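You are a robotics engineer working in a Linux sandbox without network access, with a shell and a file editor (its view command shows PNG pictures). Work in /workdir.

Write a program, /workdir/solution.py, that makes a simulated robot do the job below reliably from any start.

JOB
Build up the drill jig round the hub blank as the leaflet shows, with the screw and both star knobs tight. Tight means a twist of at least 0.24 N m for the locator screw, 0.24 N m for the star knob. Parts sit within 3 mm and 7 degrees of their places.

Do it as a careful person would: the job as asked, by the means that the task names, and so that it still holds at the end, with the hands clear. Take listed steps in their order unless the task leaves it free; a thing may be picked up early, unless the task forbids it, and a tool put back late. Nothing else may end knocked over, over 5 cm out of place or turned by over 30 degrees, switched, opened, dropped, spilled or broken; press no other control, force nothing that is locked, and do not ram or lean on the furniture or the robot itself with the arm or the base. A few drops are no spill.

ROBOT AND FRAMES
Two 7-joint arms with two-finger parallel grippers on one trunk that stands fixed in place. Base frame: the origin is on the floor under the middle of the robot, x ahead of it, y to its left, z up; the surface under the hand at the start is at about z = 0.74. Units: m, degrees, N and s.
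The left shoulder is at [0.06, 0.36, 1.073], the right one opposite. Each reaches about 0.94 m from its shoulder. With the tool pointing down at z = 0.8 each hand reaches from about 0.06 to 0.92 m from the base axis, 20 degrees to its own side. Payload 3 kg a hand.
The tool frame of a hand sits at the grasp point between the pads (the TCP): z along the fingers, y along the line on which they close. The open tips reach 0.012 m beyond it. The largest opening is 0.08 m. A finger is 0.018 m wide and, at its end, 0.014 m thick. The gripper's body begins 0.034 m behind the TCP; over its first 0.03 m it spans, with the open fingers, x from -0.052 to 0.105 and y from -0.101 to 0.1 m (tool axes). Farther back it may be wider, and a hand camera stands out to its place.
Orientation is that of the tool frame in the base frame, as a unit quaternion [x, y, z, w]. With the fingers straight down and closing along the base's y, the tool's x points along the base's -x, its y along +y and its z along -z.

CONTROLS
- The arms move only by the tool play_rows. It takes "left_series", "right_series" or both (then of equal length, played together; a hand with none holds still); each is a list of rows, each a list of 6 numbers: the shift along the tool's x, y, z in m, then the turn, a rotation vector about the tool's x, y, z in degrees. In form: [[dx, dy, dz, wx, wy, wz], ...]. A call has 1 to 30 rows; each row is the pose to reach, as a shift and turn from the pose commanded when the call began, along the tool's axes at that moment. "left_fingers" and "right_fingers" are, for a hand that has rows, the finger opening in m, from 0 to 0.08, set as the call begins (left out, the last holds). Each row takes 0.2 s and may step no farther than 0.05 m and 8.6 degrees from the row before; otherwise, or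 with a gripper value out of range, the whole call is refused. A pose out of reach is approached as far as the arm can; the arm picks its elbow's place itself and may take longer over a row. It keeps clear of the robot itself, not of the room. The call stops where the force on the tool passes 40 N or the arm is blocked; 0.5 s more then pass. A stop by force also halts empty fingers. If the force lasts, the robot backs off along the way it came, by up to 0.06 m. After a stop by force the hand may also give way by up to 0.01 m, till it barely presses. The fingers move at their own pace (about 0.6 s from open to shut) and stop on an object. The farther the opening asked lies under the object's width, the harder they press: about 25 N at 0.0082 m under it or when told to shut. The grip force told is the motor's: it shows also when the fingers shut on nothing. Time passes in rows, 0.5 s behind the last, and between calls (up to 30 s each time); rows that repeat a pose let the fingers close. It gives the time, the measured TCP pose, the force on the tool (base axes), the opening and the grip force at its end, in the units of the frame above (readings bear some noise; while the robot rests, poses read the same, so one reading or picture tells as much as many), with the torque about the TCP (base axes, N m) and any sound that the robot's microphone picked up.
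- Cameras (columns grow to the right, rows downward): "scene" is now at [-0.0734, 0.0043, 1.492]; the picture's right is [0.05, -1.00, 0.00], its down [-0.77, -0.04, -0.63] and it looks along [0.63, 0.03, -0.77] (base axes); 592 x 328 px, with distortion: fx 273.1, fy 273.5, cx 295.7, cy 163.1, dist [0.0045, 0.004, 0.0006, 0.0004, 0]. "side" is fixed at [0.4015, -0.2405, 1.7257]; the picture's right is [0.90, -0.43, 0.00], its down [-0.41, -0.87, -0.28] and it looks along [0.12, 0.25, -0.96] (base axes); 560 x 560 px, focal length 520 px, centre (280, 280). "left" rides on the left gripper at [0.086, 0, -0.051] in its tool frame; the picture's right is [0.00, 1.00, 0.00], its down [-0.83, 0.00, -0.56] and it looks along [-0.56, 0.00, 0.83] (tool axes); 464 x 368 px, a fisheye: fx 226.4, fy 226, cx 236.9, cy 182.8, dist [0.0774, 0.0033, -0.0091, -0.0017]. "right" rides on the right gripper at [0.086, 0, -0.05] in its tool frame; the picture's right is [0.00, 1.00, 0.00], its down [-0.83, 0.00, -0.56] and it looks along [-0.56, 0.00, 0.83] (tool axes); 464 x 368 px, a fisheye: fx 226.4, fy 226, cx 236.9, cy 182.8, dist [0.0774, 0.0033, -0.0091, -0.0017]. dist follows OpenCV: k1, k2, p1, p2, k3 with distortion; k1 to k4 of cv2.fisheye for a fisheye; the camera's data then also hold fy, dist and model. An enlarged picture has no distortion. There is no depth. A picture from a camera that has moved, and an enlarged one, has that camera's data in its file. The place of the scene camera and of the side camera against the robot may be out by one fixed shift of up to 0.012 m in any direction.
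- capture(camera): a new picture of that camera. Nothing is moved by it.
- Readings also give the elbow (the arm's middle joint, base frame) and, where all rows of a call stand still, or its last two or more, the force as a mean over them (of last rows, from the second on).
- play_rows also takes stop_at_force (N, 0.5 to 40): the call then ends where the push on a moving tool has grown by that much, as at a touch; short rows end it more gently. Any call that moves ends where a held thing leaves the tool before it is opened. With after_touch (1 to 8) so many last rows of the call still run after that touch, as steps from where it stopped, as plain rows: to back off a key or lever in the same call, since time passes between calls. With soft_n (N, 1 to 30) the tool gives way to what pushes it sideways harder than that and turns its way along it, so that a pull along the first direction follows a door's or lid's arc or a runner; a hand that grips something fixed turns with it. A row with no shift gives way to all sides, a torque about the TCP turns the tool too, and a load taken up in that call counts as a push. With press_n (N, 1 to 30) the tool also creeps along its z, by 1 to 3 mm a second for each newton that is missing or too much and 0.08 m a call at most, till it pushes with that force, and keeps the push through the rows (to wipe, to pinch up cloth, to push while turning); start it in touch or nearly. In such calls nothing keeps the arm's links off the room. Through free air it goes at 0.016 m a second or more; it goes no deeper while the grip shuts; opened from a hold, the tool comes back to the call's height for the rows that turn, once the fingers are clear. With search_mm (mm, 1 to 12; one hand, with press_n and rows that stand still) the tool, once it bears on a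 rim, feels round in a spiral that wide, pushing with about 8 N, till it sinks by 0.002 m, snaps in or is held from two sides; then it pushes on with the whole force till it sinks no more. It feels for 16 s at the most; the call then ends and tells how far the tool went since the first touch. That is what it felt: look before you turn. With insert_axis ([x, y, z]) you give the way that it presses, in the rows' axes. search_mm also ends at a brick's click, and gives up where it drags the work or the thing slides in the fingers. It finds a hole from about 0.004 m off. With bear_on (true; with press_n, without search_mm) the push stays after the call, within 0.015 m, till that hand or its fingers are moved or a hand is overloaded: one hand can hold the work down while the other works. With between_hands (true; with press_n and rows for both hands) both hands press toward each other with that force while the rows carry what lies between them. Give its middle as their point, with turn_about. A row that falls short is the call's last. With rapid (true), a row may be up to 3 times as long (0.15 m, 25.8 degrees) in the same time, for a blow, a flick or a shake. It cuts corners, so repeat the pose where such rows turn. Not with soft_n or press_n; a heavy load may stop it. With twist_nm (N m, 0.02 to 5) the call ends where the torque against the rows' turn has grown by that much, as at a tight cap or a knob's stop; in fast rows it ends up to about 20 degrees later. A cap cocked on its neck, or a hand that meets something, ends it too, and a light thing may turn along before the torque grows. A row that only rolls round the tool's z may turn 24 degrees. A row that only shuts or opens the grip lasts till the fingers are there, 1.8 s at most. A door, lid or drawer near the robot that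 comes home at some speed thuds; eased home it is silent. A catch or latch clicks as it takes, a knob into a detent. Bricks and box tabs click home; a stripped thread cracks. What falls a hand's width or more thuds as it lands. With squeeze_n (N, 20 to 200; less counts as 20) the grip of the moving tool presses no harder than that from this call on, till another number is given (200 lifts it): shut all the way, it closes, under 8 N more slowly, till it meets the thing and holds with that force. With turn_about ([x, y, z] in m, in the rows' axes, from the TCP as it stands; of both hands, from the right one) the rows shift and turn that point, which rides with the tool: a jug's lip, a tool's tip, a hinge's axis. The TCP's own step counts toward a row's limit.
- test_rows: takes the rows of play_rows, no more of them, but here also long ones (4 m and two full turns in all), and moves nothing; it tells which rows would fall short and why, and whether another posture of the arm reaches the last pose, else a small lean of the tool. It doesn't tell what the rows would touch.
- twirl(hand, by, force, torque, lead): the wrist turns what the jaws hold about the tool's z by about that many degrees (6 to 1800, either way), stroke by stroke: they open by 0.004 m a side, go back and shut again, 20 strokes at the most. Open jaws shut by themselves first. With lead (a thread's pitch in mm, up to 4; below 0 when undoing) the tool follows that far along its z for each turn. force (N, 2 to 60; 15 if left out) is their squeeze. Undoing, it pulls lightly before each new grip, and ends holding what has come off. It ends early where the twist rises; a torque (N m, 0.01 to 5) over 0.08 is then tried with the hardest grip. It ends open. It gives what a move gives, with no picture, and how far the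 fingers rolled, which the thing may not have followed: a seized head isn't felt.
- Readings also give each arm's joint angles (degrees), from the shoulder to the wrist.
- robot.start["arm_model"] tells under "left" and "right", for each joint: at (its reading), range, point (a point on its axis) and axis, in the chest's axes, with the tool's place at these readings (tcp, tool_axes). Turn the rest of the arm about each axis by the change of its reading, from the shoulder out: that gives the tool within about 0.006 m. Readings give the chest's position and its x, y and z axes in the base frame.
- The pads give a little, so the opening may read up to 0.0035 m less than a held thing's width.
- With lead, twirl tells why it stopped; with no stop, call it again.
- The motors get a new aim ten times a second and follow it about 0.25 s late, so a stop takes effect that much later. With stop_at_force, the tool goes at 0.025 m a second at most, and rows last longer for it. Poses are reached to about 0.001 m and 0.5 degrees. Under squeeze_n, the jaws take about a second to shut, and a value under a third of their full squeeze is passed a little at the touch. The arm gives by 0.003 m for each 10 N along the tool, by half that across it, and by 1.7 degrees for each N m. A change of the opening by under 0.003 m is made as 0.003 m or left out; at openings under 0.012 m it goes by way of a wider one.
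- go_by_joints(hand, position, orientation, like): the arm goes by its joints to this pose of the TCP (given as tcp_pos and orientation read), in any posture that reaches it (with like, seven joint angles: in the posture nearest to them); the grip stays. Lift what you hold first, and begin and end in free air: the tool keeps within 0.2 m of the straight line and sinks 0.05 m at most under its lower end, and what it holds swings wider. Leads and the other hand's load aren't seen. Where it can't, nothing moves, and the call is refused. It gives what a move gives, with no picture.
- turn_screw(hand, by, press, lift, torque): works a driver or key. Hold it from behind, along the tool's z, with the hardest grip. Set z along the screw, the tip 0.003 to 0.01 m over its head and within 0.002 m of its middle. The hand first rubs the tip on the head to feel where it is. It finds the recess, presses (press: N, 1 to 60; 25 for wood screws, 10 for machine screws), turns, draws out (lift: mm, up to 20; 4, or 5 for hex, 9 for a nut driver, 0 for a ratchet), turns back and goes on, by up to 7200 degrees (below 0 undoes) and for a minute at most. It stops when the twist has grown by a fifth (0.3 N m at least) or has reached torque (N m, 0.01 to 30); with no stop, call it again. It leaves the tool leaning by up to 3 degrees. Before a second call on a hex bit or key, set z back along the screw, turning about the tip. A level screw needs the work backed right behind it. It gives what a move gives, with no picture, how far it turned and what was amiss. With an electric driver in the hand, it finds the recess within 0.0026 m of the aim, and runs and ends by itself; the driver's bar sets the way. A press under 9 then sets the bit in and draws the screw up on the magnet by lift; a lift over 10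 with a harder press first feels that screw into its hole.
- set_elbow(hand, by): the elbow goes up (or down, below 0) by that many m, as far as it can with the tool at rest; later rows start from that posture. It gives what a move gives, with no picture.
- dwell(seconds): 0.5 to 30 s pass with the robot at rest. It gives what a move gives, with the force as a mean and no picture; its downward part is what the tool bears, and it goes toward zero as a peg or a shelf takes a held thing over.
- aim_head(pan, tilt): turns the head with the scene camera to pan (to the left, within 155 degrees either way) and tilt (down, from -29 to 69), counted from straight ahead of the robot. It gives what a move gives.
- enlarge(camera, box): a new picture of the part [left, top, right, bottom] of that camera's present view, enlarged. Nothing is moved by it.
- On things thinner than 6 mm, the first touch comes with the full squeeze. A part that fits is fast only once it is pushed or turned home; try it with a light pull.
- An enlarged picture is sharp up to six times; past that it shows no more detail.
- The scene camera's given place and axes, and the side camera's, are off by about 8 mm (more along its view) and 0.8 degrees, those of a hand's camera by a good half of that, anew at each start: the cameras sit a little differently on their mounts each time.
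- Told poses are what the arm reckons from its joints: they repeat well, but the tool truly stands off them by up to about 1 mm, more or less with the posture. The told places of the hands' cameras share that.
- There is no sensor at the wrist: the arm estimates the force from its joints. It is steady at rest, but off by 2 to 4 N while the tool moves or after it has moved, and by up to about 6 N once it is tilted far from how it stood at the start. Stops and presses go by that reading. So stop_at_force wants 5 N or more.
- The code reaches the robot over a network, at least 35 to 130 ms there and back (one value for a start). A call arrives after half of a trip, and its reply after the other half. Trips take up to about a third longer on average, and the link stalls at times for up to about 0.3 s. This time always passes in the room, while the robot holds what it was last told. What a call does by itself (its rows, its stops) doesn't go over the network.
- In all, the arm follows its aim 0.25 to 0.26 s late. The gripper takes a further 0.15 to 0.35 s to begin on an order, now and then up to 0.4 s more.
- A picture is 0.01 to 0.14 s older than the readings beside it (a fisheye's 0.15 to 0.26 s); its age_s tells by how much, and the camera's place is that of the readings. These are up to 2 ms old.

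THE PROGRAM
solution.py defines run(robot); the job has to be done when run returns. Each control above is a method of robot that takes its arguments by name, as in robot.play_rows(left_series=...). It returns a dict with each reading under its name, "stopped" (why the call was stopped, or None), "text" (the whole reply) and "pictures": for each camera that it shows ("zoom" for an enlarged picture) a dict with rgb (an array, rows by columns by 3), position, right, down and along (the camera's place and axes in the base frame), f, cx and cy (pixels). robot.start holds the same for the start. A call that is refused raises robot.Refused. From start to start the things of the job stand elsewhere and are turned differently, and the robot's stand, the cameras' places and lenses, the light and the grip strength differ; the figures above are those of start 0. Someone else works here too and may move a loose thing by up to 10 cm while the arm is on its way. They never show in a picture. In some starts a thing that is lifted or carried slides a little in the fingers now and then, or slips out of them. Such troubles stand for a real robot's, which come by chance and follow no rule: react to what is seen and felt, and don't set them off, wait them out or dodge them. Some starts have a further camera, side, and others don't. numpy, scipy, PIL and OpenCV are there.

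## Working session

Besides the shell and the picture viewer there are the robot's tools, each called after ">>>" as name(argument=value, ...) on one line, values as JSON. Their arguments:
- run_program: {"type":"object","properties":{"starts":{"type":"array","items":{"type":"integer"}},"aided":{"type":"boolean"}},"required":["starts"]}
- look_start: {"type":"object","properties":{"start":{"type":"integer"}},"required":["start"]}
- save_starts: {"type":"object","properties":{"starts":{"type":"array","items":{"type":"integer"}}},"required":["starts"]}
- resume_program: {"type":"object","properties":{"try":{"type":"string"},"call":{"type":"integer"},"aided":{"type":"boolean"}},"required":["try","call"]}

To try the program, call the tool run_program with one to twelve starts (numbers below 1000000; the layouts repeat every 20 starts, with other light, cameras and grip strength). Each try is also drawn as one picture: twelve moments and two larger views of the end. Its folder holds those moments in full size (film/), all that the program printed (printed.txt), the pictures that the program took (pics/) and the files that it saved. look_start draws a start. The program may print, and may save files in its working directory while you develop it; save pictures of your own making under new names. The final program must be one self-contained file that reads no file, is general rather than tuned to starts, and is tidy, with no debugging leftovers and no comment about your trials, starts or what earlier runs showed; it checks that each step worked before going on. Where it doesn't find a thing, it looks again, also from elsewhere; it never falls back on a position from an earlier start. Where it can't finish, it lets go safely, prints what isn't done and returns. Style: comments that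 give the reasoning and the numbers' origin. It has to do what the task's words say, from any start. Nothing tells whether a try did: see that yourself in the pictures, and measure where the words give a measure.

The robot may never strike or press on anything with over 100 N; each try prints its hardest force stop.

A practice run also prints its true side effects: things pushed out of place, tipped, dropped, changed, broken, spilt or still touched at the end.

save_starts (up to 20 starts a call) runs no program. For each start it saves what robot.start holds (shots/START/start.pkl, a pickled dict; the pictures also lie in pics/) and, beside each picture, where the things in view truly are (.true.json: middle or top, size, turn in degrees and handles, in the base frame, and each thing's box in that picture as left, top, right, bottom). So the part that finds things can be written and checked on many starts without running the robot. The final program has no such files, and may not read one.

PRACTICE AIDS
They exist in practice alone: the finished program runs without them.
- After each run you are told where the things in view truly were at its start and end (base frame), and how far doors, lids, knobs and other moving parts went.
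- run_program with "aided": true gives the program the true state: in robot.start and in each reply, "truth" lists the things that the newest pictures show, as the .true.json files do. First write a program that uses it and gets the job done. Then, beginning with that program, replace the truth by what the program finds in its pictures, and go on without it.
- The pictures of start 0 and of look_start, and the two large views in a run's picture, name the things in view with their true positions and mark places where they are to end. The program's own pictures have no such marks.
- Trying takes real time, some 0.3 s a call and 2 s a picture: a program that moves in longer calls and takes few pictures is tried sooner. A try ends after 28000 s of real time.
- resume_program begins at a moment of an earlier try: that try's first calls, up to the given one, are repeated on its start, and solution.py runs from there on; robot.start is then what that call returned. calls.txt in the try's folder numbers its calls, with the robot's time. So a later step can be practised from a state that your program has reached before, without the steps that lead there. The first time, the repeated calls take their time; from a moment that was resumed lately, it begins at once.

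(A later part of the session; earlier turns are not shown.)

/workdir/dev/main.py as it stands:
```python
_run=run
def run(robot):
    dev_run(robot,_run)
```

```bash
cd /workdir; wc -l src/*.py; cat src/*arm*.py 2>/dev/null | head -400; ls src
```

```text
  128 src/10_head.py
  296 src/20_shapes.py
  317 src/30_vision.py
  240 src/40_arm.py
  271 src/50_bench.py
  724 src/60_job.py
 1976 total
# ---------------------------------------------------------------------------
# One arm with its gripper and camera
# ---------------------------------------------------------------------------

class Trouble(Exception):
    """A step did not work as planned."""


def hand_axes(yaw, lean=np.zeros(3)):
    """The tool's axes: pointing down, turned by `yaw`, then leant by a level rotation vector."""
    return turn(lean) @ spin(yaw) @ DOWN


class Arm:
    def __init__(self, robot, side):
        self.robot, self.side = robot, side
        self.sign = 1 if side == "left" else -1
        self.model = robot.start["arm_model"][side]
        self.shoulder = np.add(robot.start["chest position"], self.model["point"][0])
        self.parking = Pose([0.35, self.sign * 0.5, 1.05], DOWN)  # clear of the work and of the other arm
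        self.read(robot.start)
        self.aim = self.pose  # rows count from the pose last commanded
        self.held = None  # a Thing, with its pose in the tool frame
        self.ajar = 0.08  # the opening with which the fingers came to that thing
        self.trusted = True  # false once the thing, held like this, has failed to go in
        self.lens_picture = robot.start["pictures"][side]
        self.told_mount = self.pose.inverse() @ told_camera(self.lens_picture)
        self.mount = Pose(np.zeros(3))  # the true camera in the frame of the told one
        self.hue = None  # the bench top's, as this camera renders it

    def read(self, reply):
        self.pose = Pose(reply[self.side + "_tcp_pos"],
                         Rotation.from_quat(reply[self.side + "_orientation"]).as_matrix())
        self.opening = reply[self.side + "_width"]
        self.elbow = np.array(reply[self.side + "_elbow"])
        self.last_joint = reply[self.side + "_joint angles"][6]
        return reply

    def middle_yaw(self, pos):
        """The yaw at which the last joint (-209 to 119 degrees) is in the middle of its range."""
        return heading(pos - self.shoulder) - self.sign * 45

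    def wrist(self, tool):
        """How far the hand is turned anticlockwise from there at this pose."""
        return self.coordinates(tool)[6] - self.middle_yaw(tool.pos)

    def spare_reach(self, tool):
        """How much farther the elbow could stretch at this pose.

        The wrist's centre lies 0.21 behind the TCP and 0.088 beside the tool's
        axis, and gets at most 0.719 away from the shoulder.
        """
        shoulder = tool.into(self.shoulder) + [0, 0, 0.21]
        return 0.719 - np.hypot(length(shoulder[:2]) - 0.088, shoulder[2])

    def cramped(self, places):
        """How much too near the shoulder a place is: within 0.3 the elbow is fully bent and has to swing out."""
        return np.maximum(0.3 - length((places - self.shoulder)[..., :2]), 0)

    def within_reach(self, tool):
        """The pose, drawn towards the shoulder or away from it as far as it has to be."""
        lacking = max(20 * MM - self.spare_reach(tool), 0) - self.cramped(tool.pos)
        return tool.moved(lacking * unit((self.shoulder - tool.pos) * [1, 1, 0]))

    def lift_elbow(self):
        """Left to itself the elbow drifts sideways, until the arm meets the robot's head."""
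        outwards = unit((self.pose.out([0, 0, -0.21]) - self.shoulder) * [1, 1, 0])
        if abs(np.cross(outwards, self.elbow - self.shoulder)[2]) > 0.1 and not self.cramped(self.pose.pos):
            self.read(self.robot.set_elbow(hand=self.side, by=0.3))

    def unwind(self):
        """Near the last joint's stop, rolls the hand back by 120 degrees: two of a star knob's lobes."""
        wound = self.sign * (self.last_joint + 45)
        if abs(wound) > 135:
            self.go([self.aim @ Pose(np.zeros(3), spin(np.sign(wound) * angle)) for angle in range(20, 121, 20)])
            self.lift_elbow()

    @property
    def parked(self):
        return self.aim.matches(self.parking, 20 * MM, 10)

    def coordinates(self, pose):
        """Place, lean and yaw. Going straight in these never winds the wrist through its stop."""
        lean = swing(-UP, pose.axis)
        middle = self.middle_yaw(pose.pos)
        yaw = heading((lean.T @ pose.axes @ DOWN)[:, 0])
        return np.r_[pose.pos, turn_vector(lean), middle + wrap(yaw - middle)]

    def rows(self, poses):
        return [[*self.aim.into(pose.pos).tolist(), *turn_vector(self.aim.axes.T @ pose.axes).tolist()]
                for pose in poses]

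    def play(self, poses, fingers=None, **options):
        options[self.side + "_series"] = self.rows(poses)
        if fingers is not None:
            options[self.side + "_fingers"] = float(np.clip(fingers, 0, 0.08))
        reply = self.read(self.robot.play_rows(**options))
        # The robot does not tell its commanded pose, and stops and feeling moves change it. So the
        # reckoned one is drawn towards the measured one: gently while the gap is no more than the
        # joints' sticking (under 1 mm and half a degree), else all the way.
        shift = self.pose.pos - poses[-1].pos
        twist = turn_vector(self.pose.axes @ poses[-1].axes.T)
        self.aim = poses[-1].nudged(np.r_[shift * (1 if length(shift) > MM else 0.35),
                                          np.radians(twist) * (1 if length(twist) > 0.6 else 0.35)])
        return reply

    def work(self, control, **options):
        """Runs one of the robot's own routines, which leaves the hand where it ends."""
        reply = self.read(control(hand=self.side, **options))
        self.aim = self.pose
        return reply

    def path(self, start, goal, stride):
        """Rows from start to goal that speed up and slow down over two rows each."""
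        first, change = self.coordinates(start), self.coordinates(goal) - self.coordinates(start)
        upright = max(length(first[3:6]), length(first[3:6] + change[3:6])) < 1
        if upright and length(change[:3]) < MM:
            turning = abs(change[6]) / 20  # a pure roll may take 24 degrees a row, any other turn 8.6
        else:
            turning = (length(change[3:6]) + abs(change[6])) / 8.2
        need = max(length(change[:3]) / stride, turning)
        paces = np.ones(max(1, int(np.ceil(need))))
        if length(change[:3]) > 20 * MM and stride > 10 * MM:
            paces = np.r_[0.4, paces[1:], 0.45, 0.15]
        places = first + np.cumsum(paces / paces.sum())[:, None] * change
        return [Pose(place[:3], hand_axes(place[6], place[3:6])) for place in places]

    def go(self, *goals, stride=0.048, rest=0, fingers=None, **options):
        """Moves through the goals, each a pose or a list of rows; gives why it was stopped, or None."""
        poses = []
        for goal in goals:
            start = poses[-1] if poses else self.aim
            if isinstance(goal, list):
                poses += goal
            elif goal is goals[-1] and not poses or not start.matches(goal):
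                poses += self.path(start, goal, stride)
        poses += poses[-1:] * rest
        while poses:
            # A call takes 30 rows, and a rotation vector is unique below half a turn only.
            near = [length(turn_vector(self.aim.axes.T @ pose.axes)) < 150 for pose in poses[:30]]
            count = (near + [False]).index(False)
            stopped = self.play(poses[:count], fingers, **options)["stopped"]
            if stopped or not self.pose.matches(poses[count - 1], 8 * MM, 4):
                return stopped or "the pose is out of reach"
            poses, fingers = poses[count:], None
        return None

    def move(self, *goals, **options):
        """A move through free air."""
        stopped = self.go(*goals, **options)
        if stopped:
            raise Trouble(f"the {self.side} arm was stopped: {stopped}")

    def gap_to(self, goal):
        return length(self.pose.pos - goal.pos)

    def settle(self, goal):
        """A short move, repeated until the joints' sticking has left less than 0.4 mm sideways."""
        for _ in range(3):
            self.move(goal, stride=2 * MM, rest=1)
            if length((self.pose.pos - goal.pos)[:2]) < 0.4 * MM:
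                return

    def search(self):
        """Has the robot feel round for the hole that the held thing has just missed."""
        self.play([self.aim] * 2, press_n=10, search_mm=3)
        self.aim = self.pose

    def set_fingers(self, opening):
        self.play([self.aim], fingers=opening)

    def seize(self, part, grip):
        """Shuts the fingers on a part that stands between them."""
        hold = self.pose.inverse() @ part.pose
        hold.pos[1] = grip.tool.inverse().pos[1]  # the pads centre it
        self.set_fingers(0)
        self.held, self.ajar, self.trusted = Thing(part.shape, hold), grip.opening, True
        if not -3.5 * MM < self.opening - grip.width < 2 * MM:  # the pads give by up to 3.5 mm
            self.let_go()
            raise Trouble(f"the fingers did not close on the {part.shape.name}")

    def holds(self):
        return self.opening > 2 * MM

    def check_hold(self):
        if not self.holds():
            raise Trouble(f"the {self.held.shape.name} has slipped out of the fingers")

    def let_go(self):
        self.set_fingers(self.ajar)
        self.held = None

    def tool_for(self, pose):
        """The tool's pose that brings the held thing to this one."""
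        return pose @ self.held.pose.inverse()

    def see_held(self):
        """Measures the held thing again, as it may have slid down or turned between the pads."""
        self.check_hold()
        shape, hold = self.held
        views = [self.look(self.pose.out(self.held.middle), max(2 * shape.radius, shape.height) + 40 * MM)]
        fits = []
        # One view cannot tell a shift along its ray, so a freer fit has to match clearly better.
        for slide, sway, handicap in ((0, 0, 0), (7 * MM, 0, 0.05), (7 * MM, 24, 0.2)):
            poses = [self.pose @ Pose(np.zeros(3), turn([0, pitch, 0])) @ hold for pitch in steps(sway, 3)]
            pose = search(views, shape, poses, -(steps(slide, 0.5 * MM) + 0.8 * slide)[:, None] * UP, 0.6 * MM)
            pose = refine(views, shape, pose, deviations(0.5 * MM, 0.5 * MM + slide / 7, shape.sway + sway / 12, 2))
            fits.append((match(views, shape, pose) - handicap, pose))
        best = max(fits, key=lambda fit: fit[0])
        pose = self.pose.inverse() @ best[1]
        if shape is KEY:  # it keeps the lean that it had in its block, which only its tip shows well
            poses = [self.pose @ Pose(np.zeros(3), turn([0, pitch, 0])) @ pose for pitch in steps(6, 0.25)]
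            tip = search(views, TIP, poses, steps(1.5 * MM, 0.25 * MM)[:, None] * self.pose.axes[:, 1], 0.4 * MM)
            if match(views, TIP, tip, 0.4 * MM) > 0.62:  # else it is hidden, or stands before something black
                self.held.pose = self.pose.inverse() @ tip
            elif best is not fits[0]:
                self.held.pose = pose
        elif pose.axis @ hold.axis > np.cos(np.radians(1.5)):  # too small a tilt to be told on a short part
            self.held.pose = Pose(pose.pos, swing(pose.axis, hold.axis) @ pose.axes)
        else:
            self.held.pose = pose

    def look(self, point, span):
        """An enlarged picture, `span` wide at the point."""
        lens = Lens(self.lens_picture, self.pose @ self.told_mount @ self.mount)
        half = np.clip(span / 2 / lens.pixel_size(point), 36, 180)  # 36: it is sharp up to six times
        centre = np.clip(lens.project(np.array(point)), half, lens.size - half)
        return self.enlarge(np.r_[centre - half, centre + half].round().astype(int).tolist())

    def overview(self):
        """A wide picture of the bench below the hand."""
        view = self.enlarge([100, 0, 374, 274])  # the rest of the fisheye's picture shows the hand and the room
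        self.hue = view.hue = bench_hue(view.rgb)
        return view

    def enlarge(self, box):
        picture = self.robot.enlarge(camera=self.side, box=box)["pictures"]["zoom"]
        return View(picture, self.side, self.mount, self.pose, self.opening, self.hue)


10_head.py
20_shapes.py
30_vision.py
40_arm.py
50_bench.py
60_job.py
```

```bash
cd /workdir; sed -n 1,380p src/60_job.py
```

```text
# ---------------------------------------------------------------------------
# The leaflet's steps, and the ways to take hold of a part
# ---------------------------------------------------------------------------

TRAVEL = TABLE + 0.245  # at this TCP height the hand's body passes over the 0.27 high leaflet
PAD = grid([-9, 9], [0], [-7, 12]) * MM  # the corners of a finger's pad in the tool frame
DOUBTFUL, CERTAIN = 0.4, 0.52  # likenesses of a part in close views
TIGHT = 0.45  # N m: the 0.24 asked for, plus the 0.2 by which the wrist's torque reading may be off


class Step(Thing):
    """A part in its seat, which is given in the frame of the jig's base or of the key's block.

    `host` is the step whose part guides it in, `entry` how far over its seat it first meets
    that part, and `thread` how far over its seat it has to be turned from, by `lead` mm a turn.
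    """

    def __init__(self, shape, place=(0, 0), height=0, host=None, entry=0, thread=0, lead=0):
        self.shape, self.seat, self.host = shape, Pose([*place[:2], height * MM]), host
        self.entry, self.thread, self.lead = entry * MM, thread * MM, lead
        self.ground, self.frame = host.ground if host else self, None
        self.yaws, self.handicaps = shape.seat_yaws, 0

    @property
    def pose(self):
        return self.ground.frame @ self.seat

    @pose.setter
    def pose(self, seen):
        self.ground.frame = Pose(seen.pos, spin(seen.yaw)) @ self.seat.inverse()

    def has_caught(self, part):
        """Whether a part stands on this step's thread."""
        offset = part.pose.pos - self.pose.pos
        in_line = part.shape is self.shape and part.upright and length(offset[:2]) < 10 * MM
        return self.lead and in_line and -5 * MM < offset[2] < self.thread + 2 * MM


def leaflet_steps():
    """The steps in the leaflet's order; the heights (mm) were measured by touch."""
    base, middle = Step(BASE), (0, 0)
    locator = Step(LOCATOR, middle, 17, base, entry=3)
    plate = Step(PLATE, middle, 62, base, entry=24.4)
    return [base, locator,
            Step(SCREW, middle, 8.7, locator, entry=35.3, thread=6.3, lead=1.25),
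            *(Step(BUTTON, hole, 11, base, entry=9) for hole in BASE.holes),
            Step(HUB, middle, 29.5, base, entry=14.5),
            *(Step(SLEEVE, stud, 20, base, entry=66.4) for stud in BASE.studs),
            plate,
            *(Step(KNOB, stud, 74, plate, entry=12.4, thread=11, lead=1.5) for stud in BASE.studs),
            *(Step(LARGE_BUSH, hole, 62, plate, entry=12) for hole in PLATE.large_holes),
            *(Step(SMALL_BUSH, hole, 62, plate, entry=12) for hole in PLATE.small_holes)]


class Grip(NamedTuple):
    """A way to take a part."""
    tool: Pose  # in the part's frame
    width: float  # of the part between the pads
    opening: float  # of the fingers on their way to it
    handicap: float  # in the units of Job.cost


def grasps(shape, pitch=0):
    """The usual grips, from the part's top. Pitched, the hand stays higher by what its tips' corners dip."""
    angle = np.radians(pitch)
    place = UP * (shape.grip + (12 * np.cos(angle) + 9 * abs(np.sin(angle)) - 12) * MM)
    return [Grip(Pose(place, hand_axes(yaw) @ turn([0, pitch, 0])), shape.width, shape.opening, abs(pitch) / 10)
            for yaw in shape.grip_yaws]


def pinch(shape, tool):
    """The grip on what lies between the pads at this pose, or None if it would not be firm."""
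    local = tool.into(shape.skin)
    beyond = (abs(local[:, ::2] - PAD.mean(0)[::2]) - np.ptp(PAD, axis=0)[::2] / 2).max(1)
    near = local[beyond < 1.5 * MM, 1]  # by so much the part may lie otherwise than seen
    if not len(near):
        return None
    touches = [local[(beyond < 0) & (abs(local[:, 1] - side) < 0.5 * MM)] for side in (near.min(), near.max())]
    contact = min(np.ptp(touch, axis=0).max() if len(touch) else 0 for touch in touches)
    tool, width = tool.moved(tool.axes[:, 1] * (near.min() + near.max()) / 2), np.ptp(near)
    if contact < 2.5 * MM or width > 0.068 or clearance(tool, width, shape.skin) < 0.3 * MM:
        return None
    return Grip(tool, width, width + 10 * MM, max(8 - contact / MM, 0) / 3)


def pinches(part):
    """The grips on a fallen part's side or ends, with the closing line within 33 degrees of level."""
    shape, up = part.shape, part.pose.axes[2]
    closings = [way for way in (*(level(1, yaw) for yaw in shape.pinch_yaws(up)), UP, -UP) if abs(way @ up) < 0.55]
    for closing, pitch in itertools.product(closings, Shape.pitches):
        ahead = unit(closing * (closing @ up) - up)
        axes = np.column_stack([np.cross(closing, ahead), closing, ahead]) @ turn([0, pitch, 0])
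        # On a thin part the hand stays back, by 9 mm at most, so that its tips clear the bench.
        for spot, back in itertools.product(shape.pinch_spots, np.arange(0, 10, 3) * MM):
            tool = Pose(spot - back * axes[:, 2], axes)
            grip = not by_top(tool) and pinch(shape, tool)
            if grip:
                slant = abs(pitch) / 10 + 4 * abs(closing @ up)
                yield grip._replace(handicap=grip.handicap + slant + back / 0.004 + length(spot - shape.heart) / 0.04)


def by_top(hold):
    """Whether a part is held from its top, so that the hand can stand it upright."""
    return hold.tilt > 148


def ready(hold):
    """Whether a part is held straight from its top, as fitting it needs."""
    return hold.tilt > 174


def passable(shape, hold):
    """Whether the other hand can take a part by its top, with its tips 3 mm short of these pads."""
    top_is_free = hold.tilt < 96 and hold.axis[0] < 0.1 and abs(hold.axis[1]) < 0.1  # of the body and the camera
    return top_is_free and hold.into(PAD)[:, 2].max() < shape.grip - 15 * MM


def clearance(tool, opening, points):
    """The least gap between the points and the hand on its way along its axis to this pose."""
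    local = tool.into(points)
    local = local[(local[:, 2] < 11.5 * MM) & (length(local[:, :2]) < 0.13), None]
    low, high = hand_boxes(opening).transpose(1, 0, 2)
    gaps = np.maximum(low - local, local - high)
    gaps[..., 2] = local[..., 2] - high[:, 2]
    return gaps.max(2).min(initial=1.0)


def blind(tool, points):
    """Whether points stand between the TCP and the hand's camera, 86 mm beside and 51 mm behind it."""
    x, y, z = tool.into(points).T
    return ((abs(y) < 10 * MM) & (0 < x) & (x < 86 * MM) & (z < 5 * MM - 0.6 * x)).any()


def backed_off(tool, distance):
    """Back along the tool's axis, but straight up where it leans only to right a held part."""
    return tool.moved(distance * (UP if tool.tilt > 174 else -tool.axis))


def overhead(tool, height=TRAVEL):
    """The pose at travelling height from which the hand comes straight to this one."""
    return backed_off(tool, max(height - tool.pos[2], 0) / max(-tool.axis[2], 0.5))


# ---------------------------------------------------------------------------
# The job
# ---------------------------------------------------------------------------

class Job:
    def __init__(self, robot):
        self.robot = robot
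        self.arms = [Arm(robot, "left"), Arm(robot, "right")]
        self.steps = leaflet_steps()
        self.base, self.done = self.steps[0], self.steps[:1]  # the base is there from the start
        self.rack = Step(KEY, host=Step(BLOCK), entry=32.5)
        self.rack.yaws, self.rack.handicaps = (0, 180, 90, 270), (0, 100, 200, 200)  # best, the key stands as it stood
        self.bench = None
        self.loose = []  # the key and the parts that are not yet built in
        self.lost = None  # a part that has to be sought, where it was last known to be
        self.surveys = 0
        self.headroom = 0  # how much higher than the map asks things are carried
        self.bumps = []  # poses of the tool at which something went wrong
        self.tasks = [("find the jig's base", self.find_jig), ("find the parts", self.find_parts),
                      ("make room round the jig", self.make_room)]
        for step in self.steps[1:]:
            self.tasks.append((f"fit the {step.shape.name}", self.fit, step))
            if step.shape is SCREW:
                self.tasks += [("tighten the locator screw", self.tighten, step), ("put the key back", self.return_key)]

    @property
    def floor(self):
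        """The bench top's height as measured."""
        return self.base.pose.pos[2]

    def missing(self):
        """The shapes of the things that are neither built in nor known to lie on the bench."""
        shapes = [KEY] + [step.shape for step in self.steps if step not in self.done]
        for part in self.loose:
            shapes.remove(part.shape)
        return shapes

    def next_step(self, shape):
        """The step that needs a thing of this shape next; the key is needed at the base."""
        return next((step for step in self.steps[len(self.done):] if step.shape is shape), self.base)

    # -- Moving about -------------------------------------------------------

    def other(self, arm):
        return self.arms[arm is self.arms[0]]

    def park(self, arm):
        if not arm.parked:
            arm.move(overhead(arm.aim), arm.parking)
            arm.lift_elbow()

    def travel(self, arm, goal, fingers=None):
        """Up, across and down to the goal, with the other arm out of the way."""
        self.park(self.other(arm))
        arm.move(overhead(arm.aim), overhead(goal), goal, rest=1, fingers=fingers)
        arm.lift_elbow()

    def passing_height(self, arm, tool):
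        """The least height at which the hand and its load, which may slide by 15 mm, pass everything here."""
        load = Thing(arm.held.shape, tool @ arm.held.pose)
        skin, points = load.skin(), self.obstacles(self.done + self.loose, tool.pos)
        span = length((skin - load.middle)[:, :2]).max() + 16 * MM
        below = points[length((points - load.middle)[:, :2]) < span, 2].max(initial=TABLE + 5 * MM)
        tool = tool.raised(max(below - skin[:, 2].min() + 20 * MM, TABLE - lowest(tool, arm.opening) + 12 * MM))
        while tool.pos[2] < TRAVEL and clearance(tool, arm.opening, points) < 12 * MM:
            tool = tool.raised(8 * MM)
        return min(tool.pos[2] + self.headroom, max(tool.pos[2], TRAVEL))

    def carry(self, arm, goal):
        """Travels slowly and as low as things allow: what slips out from high up may bounce off the bench."""
        self.park(self.other(arm))
        start = arm.aim.at_height(max(arm.aim.pos[2], self.passing_height(arm, arm.aim)))
        tools = [start, *arm.path(start, goal, 20 * MM)]
        heights = np.array([self.passing_height(arm, tool) for tool in tools])
        heights[-1] = max(heights[-1], goal.pos[2])
        rows = np.arange(len(tools))
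        heights = (heights - 25 * MM * abs(rows[:, None] - rows)).max(1)  # it climbs 25 mm a row at most
        tools = [tool.at_height(height) for tool, height in zip(tools, heights)]
        stopped = arm.go(tools[0], tools[1:], goal, stride=20 * MM, rest=1)
        if stopped:
            self.headroom += 40 * MM * arm.holds()  # unless the load is gone, it has met something unmapped
            raise Trouble(f"the {arm.side} arm was stopped: {stopped}")
        arm.lift_elbow()

    def obstacles(self, things, place):
        points = np.vstack([self.bench.tops, *(thing.skin() for thing in things)])
        return points[length((points - place)[:, :2]) < 0.22]

    def cost(self, arm, tool, opening, points):
        """How awkward a pose is; one unit counts like a millimetre less room for the hand."""
        wrist = abs(arm.wrist(tool))
        spare = min(arm.spare_reach(tool), arm.spare_reach(overhead(tool)))
        if wrist > 150 or spare < 10 * MM or tool.tilt < 130 or lowest(tool, opening) < self.floor + MM:
            return np.inf
        tight = max(10 - clearance(tool, opening, points) / MM, 0)
        if tight > 10 and clearance(backed_off(tool, 70 * MM), opening, points) < 0:
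            return np.inf  # up to there the hand moves fast, and not by feel
        bumps = sum(tool.matches(bump, 30 * MM, 35) for bump in self.bumps)
        cramped = max(each.cramped(place) for each in self.arms for place in (tool.pos, overhead(tool).pos))
        return tight + max(tight - 6, 0) + wrist / 60 + max(3 - spare / 0.03, 0) + cramped / 0.015 + 15 * bumps

    # -- Looking round ------------------------------------------------------

    def find_jig(self):
        """Finds the base by its green recess, then calibrates both hand cameras on it."""
        arm = self.arms[0]
        for lookout in ((0.55, 0.03), (0.55, -0.12), (0.55, 0.2), (0.68, 0.03), (0.45, 0.03)):
            self.travel(arm, Pose([*lookout, 1.05], DOWN))
            views = [arm.overview()]
            fits = [locate(views, BASE, Pose([*place[:2], TABLE]), 9 * MM, deviations(5 * MM, 8 * MM, 0.3, 4),
                           steps(90, 4) + half_turn)
                    for place in blobs(views, "green", TABLE + 18 * MM, 10 * MM, 35 * MM) for half_turn in (0, 180)]
            pose, fit = max(fits, key=lambda option: option[1], default=(None, 0))
            if fit > 0.45:
                self.base.pose = pose
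                if all(self.calibrate(each) for each in self.arms[::-1]):
                    return
        raise Trouble("the jig's base was not found")

    def calibrate(self, arm):
        """Views the base from six sides, which tells how the camera really sits on the hand."""
        base, views, fits = self.base.pose, [], []
        for yaw, back, height, lean in ((20, 0.04, 0.15, 0), (-60, 0.04, 0.15, 0), (-150, 0.04, 0.15, 0),
                                        (-90, 0, 0.17, -20), (-90, 0.02, 0.17, 22), (-30, 0, 0.22, 0)):
            axes = hand_axes(arm.sign * yaw)
            goal = arm.within_reach(Pose(base.pos + UP * height - back * axes[:, 0], axes @ turn([0, lean, 0])))
            if views:
                arm.move(goal, rest=1)
            else:
                self.travel(arm, goal)
            views.append(arm.look(base.pos + UP * 0.03, 0.22))
            fits.append(locate(views[-1:], BASE, base, 20 * MM, deviations(10 * MM, 8 * MM, 0.5, 3))[0])
        mount, base, error = fit_mount(views, fits, base)
        if error < 0.7 * MM:
            arm.mount, self.base.pose = mount, base
        return error < 0.7 * MM

    def survey(self):
        """Pictures the whole bench, each time from other places."""
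        middle = self.base.pose.pos + level(0.03, 137 * self.surveys) * (self.surveys > 0)
        self.surveys += 1
        views = []
        for arm in sorted(self.arms, key=lambda arm: abs(arm.aim.pos[1])):
            near, far = (0.02, 0.21) if arm.sign > 0 else (-0.14, -0.33)
            for ahead, left in ((0.05, near), (0.05, far), (-0.09, far), (-0.09, near), (-0.23, near), (-0.23, far)):
                self.travel(arm, arm.within_reach(overhead(Pose(middle + [ahead, left, 0], DOWN))), fingers=0.08)
                views.append(arm.overview())
                views[-1].blockers = self.done[1:]
        return views

    def find_parts(self):
        base = self.base.pose.pos
        for _ in range(3):
            views = self.survey()
            for part in identify(views, self.missing(), self.done + self.loose, lambda place: in_stretch(place, base)):
                # From afar, a button that has toppled off its thin peg looks much like one that stands.
                if part.shape is BUTTON and likeness(nearest_views(views, part.middle[None]), part) < CERTAIN:
                    part = self.examine(part)[1]
                self.loose.append(part)
            if not self.missing():
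                break
        self.bench = Bench(views, base, self.done + self.loose)

    def examine(self, guess):
        """Views a guessed part from four sides; gives (likeness, Thing) for what is really there."""
        shape, heart = guess.shape, guess.pose.out(guess.shape.heart)
        arm, views = min(self.arms, key=lambda arm: length(arm.shoulder - heart)), []
        at_back = heart[0] > self.base.pose.pos[0] + 0.12  # there the fingers too have to pass over the leaflets
        for yaw in (50, 0, -55, -110):
            axes = hand_axes(arm.sign * yaw)
            lookout = Pose(heart + 0.06 * axes[:, 0], axes).at_height(TRAVEL + 50 * MM * at_back)
            self.travel(arm, arm.within_reach(lookout), fingers=0.08)
            views.append(arm.look(heart, 2 * length(shape.skin - shape.heart).max() + 40 * MM))
            views[-1].blockers = self.done + self.loose
        return close_fit(views, guess, self.floor)

    def seek(self, views, lost):
        """Examines the places where the survey suggests a lost part; gives it, or None."""
        shape, known = lost.shape, self.done + self.loose
        seat = self.next_step(shape)
        in_seat = [Thing(*seat)] if seat.shape is shape and seat.gap_to(lost.middle) < 40 * MM else []
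        fallen = guesses(views, shape, self.bench, known, lost.middle)
        hints = itertools.chain(identify(views, [shape], known, self.bench.bears), in_seat, fallen)
        best, found = DOUBTFUL, None
        for guess in itertools.islice((guess for guess in hints if self.bench.credit(guess, known)), 7):
            fit, part = self.examine(guess)
            score = fit * self.bench.credit(part, known)
            if score > best:
                best, found = score, part
                if fit > CERTAIN:
                    break
        return found

    def find_lost(self):
        """Surveys the bench anew, for the lost part and for whatever else is no longer where it was."""
        views, shape = self.survey(), self.lost.shape
        self.loose = [part for part in self.loose if still_there(views, part)]
        while shape in self.missing() and (part := self.seek(views, self.lost)):
            self.loose.append(part)
        others = [other for other in self.missing() if other is not shape]
        self.loose += identify(views, others, self.done + self.loose, self.bench.bears)
        if not any(part.shape is shape for part in self.loose):
            raise Trouble(f"the {shape.name} is not found")
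        self.lost = None

    def see_host(self, views, host, reach):
        """Brings the jig's or the block's pose up to date from the part that the next one goes into."""
        # Tightening can turn the base on the bench; the round locator shows nothing of that.
        yaws = (0,) if host.shape is LOCATOR else steps(1.5 * reach / MM, 1.5)
        pose, fit = locate(views, host.shape, host.pose, reach, deviations(3 * MM, 2 * MM, 0.2, 1), yaws)
        if fit > 0.45:
            host.pose = pose
        return fit > 0.45

    def find_again(self, arm, ground):
        """Seeks the base or the block from higher up, as far round as someone may have pushed it."""
        arm.move(overhead(arm.aim), rest=1)
        pose, fit = locate([arm.look(ground.middle, 0.4)], ground.shape, ground.pose, 0.11,
                           deviations(5 * MM, MM, 0.01, 5), steps(45, 5))
        if fit > 0.35:
            ground.pose = pose

    # -- Picking up and setting down ----------------------------------------

    def can_fit(self, arm, shape):
        """Whether the arm reaches the place where the next thing of this shape is needed."""
        return arm.spare_reach(overhead(Pose(self.next_step(shape).pose.pos, DOWN))) > 15 * MM

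    def best_grip(self, part, built):
        """The least awkward way to take a part, as (cost, arm, grip)."""
        shape, options = part.shape, []
        grips = [grip for pitch in shape.pitches for grip in grasps(shape, pitch)]
        if not part.upright and shape.most_tilt >= 90:  # the hub and the plate cannot be handed over
            grips += pinches(part)
        for arm in self.arms:
            in_reach = self.can_fit(arm, shape)
            for grip in grips:
```

```bash
cd /workdir; sed -n 380,724p src/60_job.py
```

```text
            for grip in grips:
                # Unless it can be fitted or handed over like this, it has to be set down and taken again.
                hold = grip.tool.inverse()
                detour = 0 if ready(hold) and in_reach or passable(shape, hold) else 4 if by_top(hold) else 10
                options.append((grip.handicap + detour, arm, grip))
        points = self.obstacles([thing for thing in built + self.loose if thing is not part], part.pose.pos)
        best = np.inf, None, None
        for handicap, arm, grip in sorted(options, key=lambda option: option[0]):
            if handicap < best[0]:
                tool = part.pose @ grip.tool
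                cost = handicap + self.cost(arm, tool, grip.opening, points)
                if cost < best[0]:
                    best = min(best, (cost + 2 * blind(tool, points), arm, grip), key=lambda option: option[0])
        return best

    def close_in(self, arm, part, grip, in_air=False):
        """From 70 mm away, brings the fingers round the part by sight, and shuts them."""
        shape, views = part.shape, []
        rise, tilt = (0.1 * MM, 0.01) if part.upright else (2 * MM, 1)
        span = max(2 * shape.radius, shape.height * (not part.upright))
        for gap, reach in ((70 * MM, 9 * MM), (25 * MM, 3 * MM), (0, 2 * MM)):
            goal = backed_off(part.pose @ grip.tool, gap)
            if views and arm.go(goal, stride=5 * MM, rest=1, stop_at_force=10) and arm.gap_to(goal) > 2 * MM:
                raise Trouble(f"the hand met something on its way to the {shape.name}")
            view = arm.look(part.middle, span + 26 * MM + 2 * reach)
            yaws = steps(12, 4) if part.upright and not views and len(shape.search_yaws) > 1 else (0,)
            pose, fit = locate([view], shape, part.pose, reach, deviations(5 * MM, rise, tilt, 5), yaws,
                               part.pose.axes if in_air else np.eye(3))
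            if fit > 0.25:
                views.append(view)
                part.pose = refine(views, shape, pose, deviations(3 * MM, 3 * MM, tilt, 3)) if len(views) > 1 else pose
            elif gap:  # in the last look a neighbour may hide it
                raise Trouble(f"the {shape.name} is not where it was")
        if arm.gap_to(part.pose @ grip.tool) > 0.7 * MM:
            arm.go(part.pose @ grip.tool, stride=MM, rest=1, stop_at_force=10)
        arm.seize(part, grip)

    def take(self, parts):
        """Shuts the fingers on the easiest of the parts, or on one that has fallen on the jig; gives the arm."""
        def on_jig(part):
            return part.middle[2] > self.floor + BASE.height and self.base.gap_to(part.middle) < 10 * MM

        options = [(*self.best_grip(part, self.done), part) for part in parts]
        cost, arm, grip, part = min(options, key=lambda option: option[0] - 50 * on_jig(option[3]))
        self.loose.remove(part)
        self.lost = part
        if cost == np.inf:
            raise Trouble(f"the hands cannot get at the {part.shape.name}")
        self.bumps.append(part.pose @ grip.tool)  # like its being lost, this holds until it is in the hand
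        self.travel(arm, backed_off(part.pose @ grip.tool, 70 * MM), fingers=grip.opening)
        self.close_in(arm, part, grip)
        self.bumps.pop()
        self.lost = None
        if part.shape is KEY and self.rack.ground.frame is None:
            self.rack.pose = part.pose
        return arm

    def pick(self, parts):
        arm = self.take(parts)
        arm.move(arm.aim.raised(self.rack.entry + 20 * MM if arm.held.shape is KEY else 12 * MM), stride=6 * MM)
        return arm

    def release(self, arm):
        arm.let_go()
        arm.move(backed_off(arm.aim, 45 * MM), rest=1)

    def best_pose(self, arm, poses, handicaps=0):
        """Of poses for the held thing at one place, the index of the one that is least awkward for the hand."""
        points = self.obstacles(self.done + self.loose, poses[0].pos)
        costs = [self.cost(arm, arm.tool_for(pose), arm.ajar, points) for pose in poses]
        if min(costs) == np.inf:
            raise Trouble(f"the {arm.side} arm cannot bring the {arm.held.shape.name} to its place")
        return int(np.argmin(np.add(costs, handicaps)))

    def set_down(self, arm):
        """Sets the held part down on a free spot: upright if the grip allows, else as it hangs in the hand."""
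        def wanted(places):
            near = length((places - arm.shoulder)[..., :2]) < 0.72
            roomy = sum(each.cramped(places) for each in self.arms) == 0
            ahead = places[..., 0] - self.base.pose.pos[0]  # at -0.31 the bench ends, and the part may topple
            return near & roomy & (shape.height - 0.29 < ahead) & (ahead < 0.03)

        shape, hold = arm.held
        spot = min(self.bench.free_spots(self.done + self.loose, wanted),
                   key=lambda spot: self.best_grip(Thing(shape, Pose(spot)), self.steps)[0])
        axes = np.eye(3) if by_top(hold) else DOWN @ hold.axes
        pose = Pose(spot - axes @ UP * shape.height / 2, axes)
        bottom = min(pose.out(shape.skin)[:, 2].min(), lowest(arm.tool_for(pose), arm.ajar) - 2 * MM)
        poses = [pose.raised(self.floor - bottom).spun(yaw, UP * shape.height / 2) for yaw in range(0, 360, 30)]
        retaking = 0 if by_top(hold) else [min(self.best_grip(Thing(shape, pose), self.done)[0], 50) for pose in poses]
        part = Thing(shape, poses[self.best_pose(arm, poses, retaking)])
        self.carry(arm, arm.tool_for(part.pose).raised(25 * MM))
        arm.see_held()
        goal = arm.tool_for(part.pose)
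        arm.move(goal.raised(6 * MM), stride=8 * MM, stop_at_force=20)
        arm.go(goal.raised(-8 * MM), stride=1.5 * MM, stop_at_force=7)
        arm.check_hold()
        if arm.pose.pos[2] > goal.pos[2] + 5 * MM:
            self.bench.rule_out(spot)
            raise Trouble(f"there is no room to set the {shape.name} down")
        self.lost = part
        self.release(arm)
        if not part.upright:  # it may have tipped or rolled
            fit, part = self.examine(part)
            if fit < DOUBTFUL:
                raise Trouble(f"the {shape.name} has not stayed where it was put")
        self.loose.append(part)
        self.lost = None

    def hand_over(self, giver):
        """Rights a fallen part: both hands lean towards each other, and the free one takes it by its top."""
        (shape, hold), taker = giver.held, self.other(giver)
        lean = turn([0, (hold.tilt - 180) / 2, 0])
        self.carry(giver, Pose([0.45, 0, TRAVEL], hand_axes(-90 * giver.sign) @ lean))
        giver.check_hold()
        part = Thing(shape, giver.pose @ hold)
        grip = min(grasps(shape), key=lambda grip: abs(taker.coordinates(part.pose @ grip.tool)[6] + 80 * taker.sign))
        taker.move(*(backed_off(part.pose @ grip.tool, gap) for gap in (0.2, 70 * MM)), rest=1, fingers=grip.opening)
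        giver.trusted = False  # if this fails, the part is laid down and taken anew
        self.close_in(taker, part, grip, in_air=True)
        self.release(giver)

    def put_away(self, arm):
        shape, hold = arm.held
        if shape is KEY and (ready(hold) or by_top(hold) and arm.trusted):
            arm.trusted = False  # so a key that is held askew gets only one try at its block
            home = self.insert(arm, self.rack)
            self.loose.append(Thing(KEY, home @ arm.held.pose))
            self.release(arm)
        else:
            self.set_down(arm)

    def fetch(self, shape):
        """Ends with a thing of this shape held straight from its top; gives the arm."""
        for _ in range(8):
            arm = next((arm for arm in self.arms if arm.held), None)
            parts = [part for part in self.loose if part.shape is shape]
            if arm is None and not parts:
                self.lost = Thing(shape, self.base.pose)
                raise Trouble(f"no {shape.name} has been seen")
            if arm is None:
                self.pick(parts)
            elif arm.held.shape is shape and arm.trusted and ready(arm.held.pose) and self.can_fit(arm, shape):
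                return arm
            elif arm.held.shape is shape and arm.trusted and passable(*arm.held):
                self.hand_over(arm)
            else:
                self.put_away(arm)
        raise Trouble(f"the {shape.name} could not be taken by its top")

    def make_room(self):
        """Moves into the open those parts that the growing jig would shut in."""
        for arm in self.arms:
            if arm.held:
                self.set_down(arm)
        for part in [part for part in self.loose if part.shape.small]:
            last = max(k for k, step in enumerate(self.steps) if step.shape is part.shape)
            if self.best_grip(part, self.steps[:last])[0] > max(self.best_grip(part, self.done)[0] + 3, 7):
                self.set_down(self.pick([part]))

    # -- Fitting the parts --------------------------------------------------

    def line_up(self, arm, step):
        """Brings the held thing over the step's seat by sight; gives the tool's pose for it there."""
        shape, views = arm.held.shape, []
        poses = [step.pose.spun(yaw) for yaw in step.yaws]
        # Near the wrist's stop the hand strays by up to 5 mm, which would pull a part off its thread.
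        # So the twirl's strokes of half a turn are centred in the wrist's range.
        winding = np.array([abs(arm.wrist(arm.tool_for(pose)) - 90) / 15 for pose in poses]) * (step.lead > 0)
        yaw = step.yaws[self.best_pose(arm, poses, winding + step.handicaps)]
        for gap, around, reach in ((32 * MM, 150 * MM, 6 * MM), (14 * MM, 50 * MM, 2 * MM)):
            goal = arm.tool_for(step.pose.spun(yaw)).raised(step.entry + gap)
            if views:
                arm.move(goal, stride=20 * MM, rest=1)
            else:
                self.carry(arm, goal)
            arm.see_held()
            views.append(arm.look(step.pose.out(UP * (step.entry + gap / 3)), 2 * shape.radius + around))
            views[-1].blockers = self.done + [Thing(shape, arm.pose @ arm.held.pose)]
            if not self.see_host(views, step.host, reach):
                self.bumps.append(arm.tool_for(step.pose.spun(yaw)))
                self.find_again(arm, step.ground)
                raise Trouble(f"the {step.host.shape.name} is not where it was")
        return arm.tool_for(step.pose.spun(yaw))

    def lower(self, arm, goal, entry):
        """Feels the held thing down to the goal from `entry` over it; gives how far it stays short."""
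        arm.move(goal.raised(entry + 3 * MM), stride=2 * MM, rest=1)
        arm.settle(goal.raised(entry + 2 * MM))
        arm.go(goal.raised(-4 * MM), stride=1.5 * MM, stop_at_force=8)
        for _ in range(2):
            arm.check_hold()
            offset = arm.pose.pos - goal.pos
            # Farther aside than it feels round, a search has dragged the jig along: then the thing is in.
            if offset[2] < min(2 * MM, 0.4 * entry) or length(offset[:2]) > 5 * MM:
                break
            arm.search()
        return arm.pose.pos[2] - goal.pos[2]

    def insert(self, arm, step):
        """Sets the held thing into its seat or onto its thread; gives the tool's pose for it when home."""
        goal = self.line_up(arm, step)
        if step.lead and not ready(arm.held.pose):
            raise Trouble(f"the {step.shape.name} has turned in the fingers")
        # After a touch the hand gives way, so a seated part reads up to 3 mm short.
        if self.lower(arm, goal.raised(step.thread), step.entry - step.thread) > 3.2 * MM:
            self.bumps.append(goal)
            arm.trusted = False
            arm.move(arm.aim.at_height(goal.pos[2] + step.entry + 10 * MM), stride=3 * MM)
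            raise Trouble(f"the {step.shape.name} does not go into its place")
        return goal

    def screw_down(self, arm, step, goal):
        """Turns the part between the fingers down its thread; they end open."""
        torque = TIGHT if step.shape is KNOB else 0.12  # the screw is tightened with the key
        arm.held = None
        left = arm.pose.pos[2] - goal.pos[2] - 1.5 * MM
        for _ in range(6):
            angle = float(np.clip(360 * (left / MM + 1.5) / step.lead, 360, 1800))  # the tips must not run aground
            reply = arm.work(self.robot.twirl, by=angle, force=20, torque=torque, lead=step.lead)
            if not arm.holds():
                raise Trouble(f"the {step.shape.name} has come off its thread")
            left -= reply.get("fingers rolled", 0) / 360 * step.lead * MM
            tight = "torque asked for" in (reply["stopped"] or "") and left < step.thread / 2
            if tight or step.shape is SCREW and left < -0.5 * MM:  # on its round head the fingers may slip first
                return
            arm.let_go()
            arm.unwind()
            # The hand lags behind the thread, so it is brought down to where the part must be by now.
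            arm.go(arm.aim.at_height(goal.pos[2] + max(left, 0)), stride=1.5 * MM, stop_at_force=8)
        raise Trouble(f"the {step.shape.name} does not get tight")

    def seated(self, arm, step, reach):
        """Whether the part is seen in its seat, with the jig within `reach` of where it was."""
        shape = step.shape
        views = [arm.look(step.middle, 2 * shape.radius + 64 * MM + 2 * reach)]
        views[0].blockers = self.done + [step]
        self.see_host(views, step.host, reach)
        poses = [step.pose.spun(yaw) for yaw in (shape.search_yaws if shape is KNOB else (0,))]
        fits = []
        # One view hardly tells a shift along its ray, so a place over the seat has to match clearly better.
        for rise, handicap in ((0, 0), (step.entry + 3 * MM, 0.08)):
            pose = search(views, shape, poses, (steps(rise / 2, 0.5 * MM) + rise / 2)[:, None] * UP, 0.7 * MM)
            pose = refine(views, shape, pose, deviations(0.5 * MM, 0.5 * MM, 0.01, 5))
            fits.append((match(views, shape, pose) - handicap, pose))
        fit, pose = max(fits, key=lambda option: option[0])
        return fit > 0.4 and length(pose.pos - step.pose.pos) < 2.5 * MM

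    def fit(self, step):
        """Puts a part in. One that trouble has left on its thread is not pulled at, but turned on."""
        caught = [part for part in self.loose if step.has_caught(part)]
        if caught:
            arm = self.take(caught)
            goal = arm.aim.raised(step.pose.pos[2] - (arm.pose @ arm.held.pose).pos[2])
        else:
            arm = self.fetch(step.shape)
            goal = self.insert(arm, step)
        self.lost = Thing(*step)  # until it is seen in its seat
        if step.lead:
            self.screw_down(arm, step, goal)
        self.release(arm)
        if not self.seated(arm, step, 3 * MM):
            self.travel(arm, Pose(arm.aim.raised(40 * MM).pos, hand_axes(arm.middle_yaw(goal.pos) + 45 * arm.sign)))
            if not self.seated(arm, step, 9 * MM):
                self.bumps.append(goal)
                raise Trouble(f"the {step.shape.name} is not seen in its seat")
        self.done.append(step)
        self.lost = None

    def tighten(self, screw):
        """Tightens the locator screw with the key."""
        head = Step(KEY, height=(screw.seat.pos[2] + SCREW.height - TIP.low) / MM, host=screw.host,
                    entry=18)  # from that much higher the black tip is seen beside the black head
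        arm = self.fetch(KEY)
        goal = self.line_up(arm, head)
        if not ready(arm.held.pose):
            raise Trouble("the key has turned in the fingers")
        arm.move(goal.raised(7 * MM), stride=8 * MM)
        arm.settle(goal.raised(4 * MM))
        report = arm.work(self.robot.turn_screw, by=1080, press=10, lift=5, torque=TIGHT)["stopped"]
        slack = arm.aim
        # The proof is a slow further turn, which has to meet clearly more than the twist asked for.
        stopped = arm.go([slack.spun(-angle) for angle in range(1, 16)], twist_nm=0.33)
        arm.move(slack, rest=1)  # drawn out under twist, the key would drag the jig along
        arm.move(slack.raised(15 * MM), stride=3 * MM)
        if "torque grew" not in (stopped or ""):
            self.bumps.append(slack)
            arm.trusted = False
            raise Trouble(f"the key has not tightened the screw: {report}")

    def return_key(self):
        holding = [arm for arm in self.arms if arm.held and ready(arm.held.pose)]
        self.put_away(holding[0] if holding else self.fetch(KEY))

    # -- Keeping going ------------------------------------------------------

    def recover(self):
        """After trouble the hands draw back and go up, with whatever they still hold."""
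        for arm in self.arms:
            if arm.held and not arm.holds():
                arm.held, self.lost = None, Thing(arm.held.shape, arm.pose @ arm.held.pose)
            if not arm.parked and arm.aim.pos[2] < TRAVEL + 25 * MM:
                if "out of reach" in (arm.go(backed_off(arm.aim, 25 * MM), stride=5 * MM) or ""):
                    arm.unwind()  # it is at its wrist's stop, or too near the other arm
                    away = UP + unit(arm.aim.pos - self.other(arm).shoulder)
                    arm.go(arm.aim.moved(50 * MM * away), stride=5 * MM, stop_at_force=10)
                if not arm.held:
                    arm.go(overhead(arm.aim))

    def attempt(self, action, *arguments):
        """Tries an action up to twelve times, as one slip can cost several tries; tells whether it worked."""
        for _ in range(12):
            try:
                if self.lost:
                    self.find_lost()
                action(*arguments)
                return True
            except (Trouble, self.robot.Refused, ValueError) as trouble:  # the last: a fit with nothing in view
                print(f"Setback: {trouble}.")
                self.recover()
        self.lost = None
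        return False

    def leave(self, arm, put):
        """Leaves the hand empty and clear of the work."""
        if arm.held:
            put(arm)
        self.park(arm)

    def build(self):
        """Works through the tasks as far as they succeed; gives the words for those left undone."""
        undone, stuck = [], False
        for words, action, *arguments in self.tasks:
            if stuck or not self.attempt(action, *arguments):
                undone.append(words)
                stuck = stuck or action not in (self.make_room, self.return_key)  # nothing builds on these
        for arm in sorted(self.arms, key=lambda arm: arm.held is None):
            if not any(self.attempt(self.leave, arm, put) for put in (self.put_away, self.set_down)):
                undone.append(f"empty and withdraw the {arm.side} hand")
        return undone


def run(robot):
    undone = Job(robot).build()
    print("Not done: " + "; ".join(undone) + "." if undone else "The jig is built.")
```

```bash
cd /workdir; ls runs/035_start1104/pics | tail -30; ls runs/035_start1104/film; cat dev/mk.sh; ls dev; python3 - <<'E'
import json,glob
for f in sorted(glob.glob('/workdir/runs/035_start1104/pics/*.json'))[-16:]:
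    d=json.load(open(f)); print(f.split('/')[-1], {k:([round(x,3) for x in v] if isinstance(v,list) else v) for k,v in d.items() if k in('position','along','right')})
E
```

```text
154_zoom.json
154_zoom.png
156_zoom.json
156_zoom.png
157_zoom.json
157_zoom.png
170_zoom.json
170_zoom.png
172_zoom.json
172_zoom.png
174_zoom.json
174_zoom.png
181_zoom.json
181_zoom.png
182_zoom.json
182_zoom.png
184_zoom.json
184_zoom.png
185_zoom.json
185_zoom.png
191_zoom.json
191_zoom.png
195_zoom.json
195_zoom.png
197_zoom.json
197_zoom.png
199_zoom.json
199_zoom.png
232_zoom.json
232_zoom.png
00_0s.png
01_21s.png
02_43s.png
03_60s.png
04_79s.png
05_128s.png
06_142s.png
07_173s.png
08_299s.png
09_375s.png
10_446s.png
11_499s.png
# snapshot the sources into one dev file, so later edits do not disturb queued runs
cd /workdir; (cat src/*.py; grep -v "^for _f in sorted" dev/core.py; cat ${1:-dev/main.py}) > solution.py; python3 -c "exec(open('/workdir/solution.py').read())"
__pycache__
cal0.py
core.py
costs.py
cr.py
ed.py
ex.py
exall.py
found.pkl
gd.py
gs.py
gt.py
idall.py
inject.py
lg.sh
lib0.py
lint.py
m0_left.npy
main.py
mk.sh
mont.py
mounts.pkl
src_019
src_021
src_022
src_025
src_028
src_030
src_034
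sub.py
tg.py
tgm.py
tp.py
x1.py
x2.py
x3.py
x4.py
x5.py
x6.py
x7.py
x8.py
x9.py
153_zoom.json {'position': [0.312, -0.311, 0.95], 'right': [-0.999, -0.039, 0.012], 'along': [-0.032, 0.593, -0.805]}
154_zoom.json {'position': [0.312, -0.311, 0.95], 'right': [-0.999, -0.039, 0.012], 'along': [-0.032, 0.593, -0.805]}
156_zoom.json {'position': [0.31, -0.313, 0.936], 'right': [-1.0, -0.029, 0.003], 'along': [-0.02, 0.592, -0.805]}
157_zoom.json {'position': [0.31, -0.313, 0.936], 'right': [-1.0, -0.029, 0.003], 'along': [-0.02, 0.592, -0.805]}
170_zoom.json {'position': [0.43, -0.467, 0.882], 'right': [-0.641, 0.767, -0.001], 'along': [0.431, 0.359, -0.828]}
172_zoom.json {'position': [0.431, -0.467, 0.837], 'right': [-0.641, 0.767, -0.001], 'along': [0.431, 0.359, -0.828]}
174_zoom.json {'position': [0.429, -0.467, 0.814], 'right': [-0.642, 0.767, -0.001], 'along': [0.43, 0.359, -0.828]}
181_zoom.json {'position': [0.485, -0.089, 0.865], 'right': [-0.004, 1.0, 0.001], 'along': [0.563, 0.003, -0.826]}
182_zoom.json {'position': [0.485, -0.09, 0.865], 'right': [-0.004, 1.0, 0.001], 'along': [0.563, 0.003, -0.826]}
184_zoom.json {'position': [0.485, -0.09, 0.847], 'right': [-0.004, 1.0, 0.001], 'along': [0.563, 0.003, -0.826]}
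185_zoom.json {'position': [0.485, -0.09, 0.847], 'right': [-0.004, 1.0, 0.001], 'along': [0.563, 0.003, -0.826]}
191_zoom.json {'position': [0.484, -0.09, 0.869], 'right': [-0.004, 1.0, 0.001], 'along': [0.563, 0.003, -0.827]}
195_zoom.json {'position': [0.578, -0.041, 0.884], 'right': [-0.335, 0.942, 0.001], 'along': [0.529, 0.189, -0.828]}
197_zoom.json {'position': [0.579, -0.042, 0.838], 'right': [-0.343, 0.939, 0.001], 'along': [0.526, 0.193, -0.828]}
199_zoom.json {'position': [0.579, -0.043, 0.814], 'right': [-0.342, 0.94, 0.001], 'along': [0.526, 0.193, -0.828]}
232_zoom.json {'position': [0.375, -0.16, 0.838], 'right': [-0.939, -0.345, 0.002], 'along': [-0.195, 0.527, -0.827]}
```

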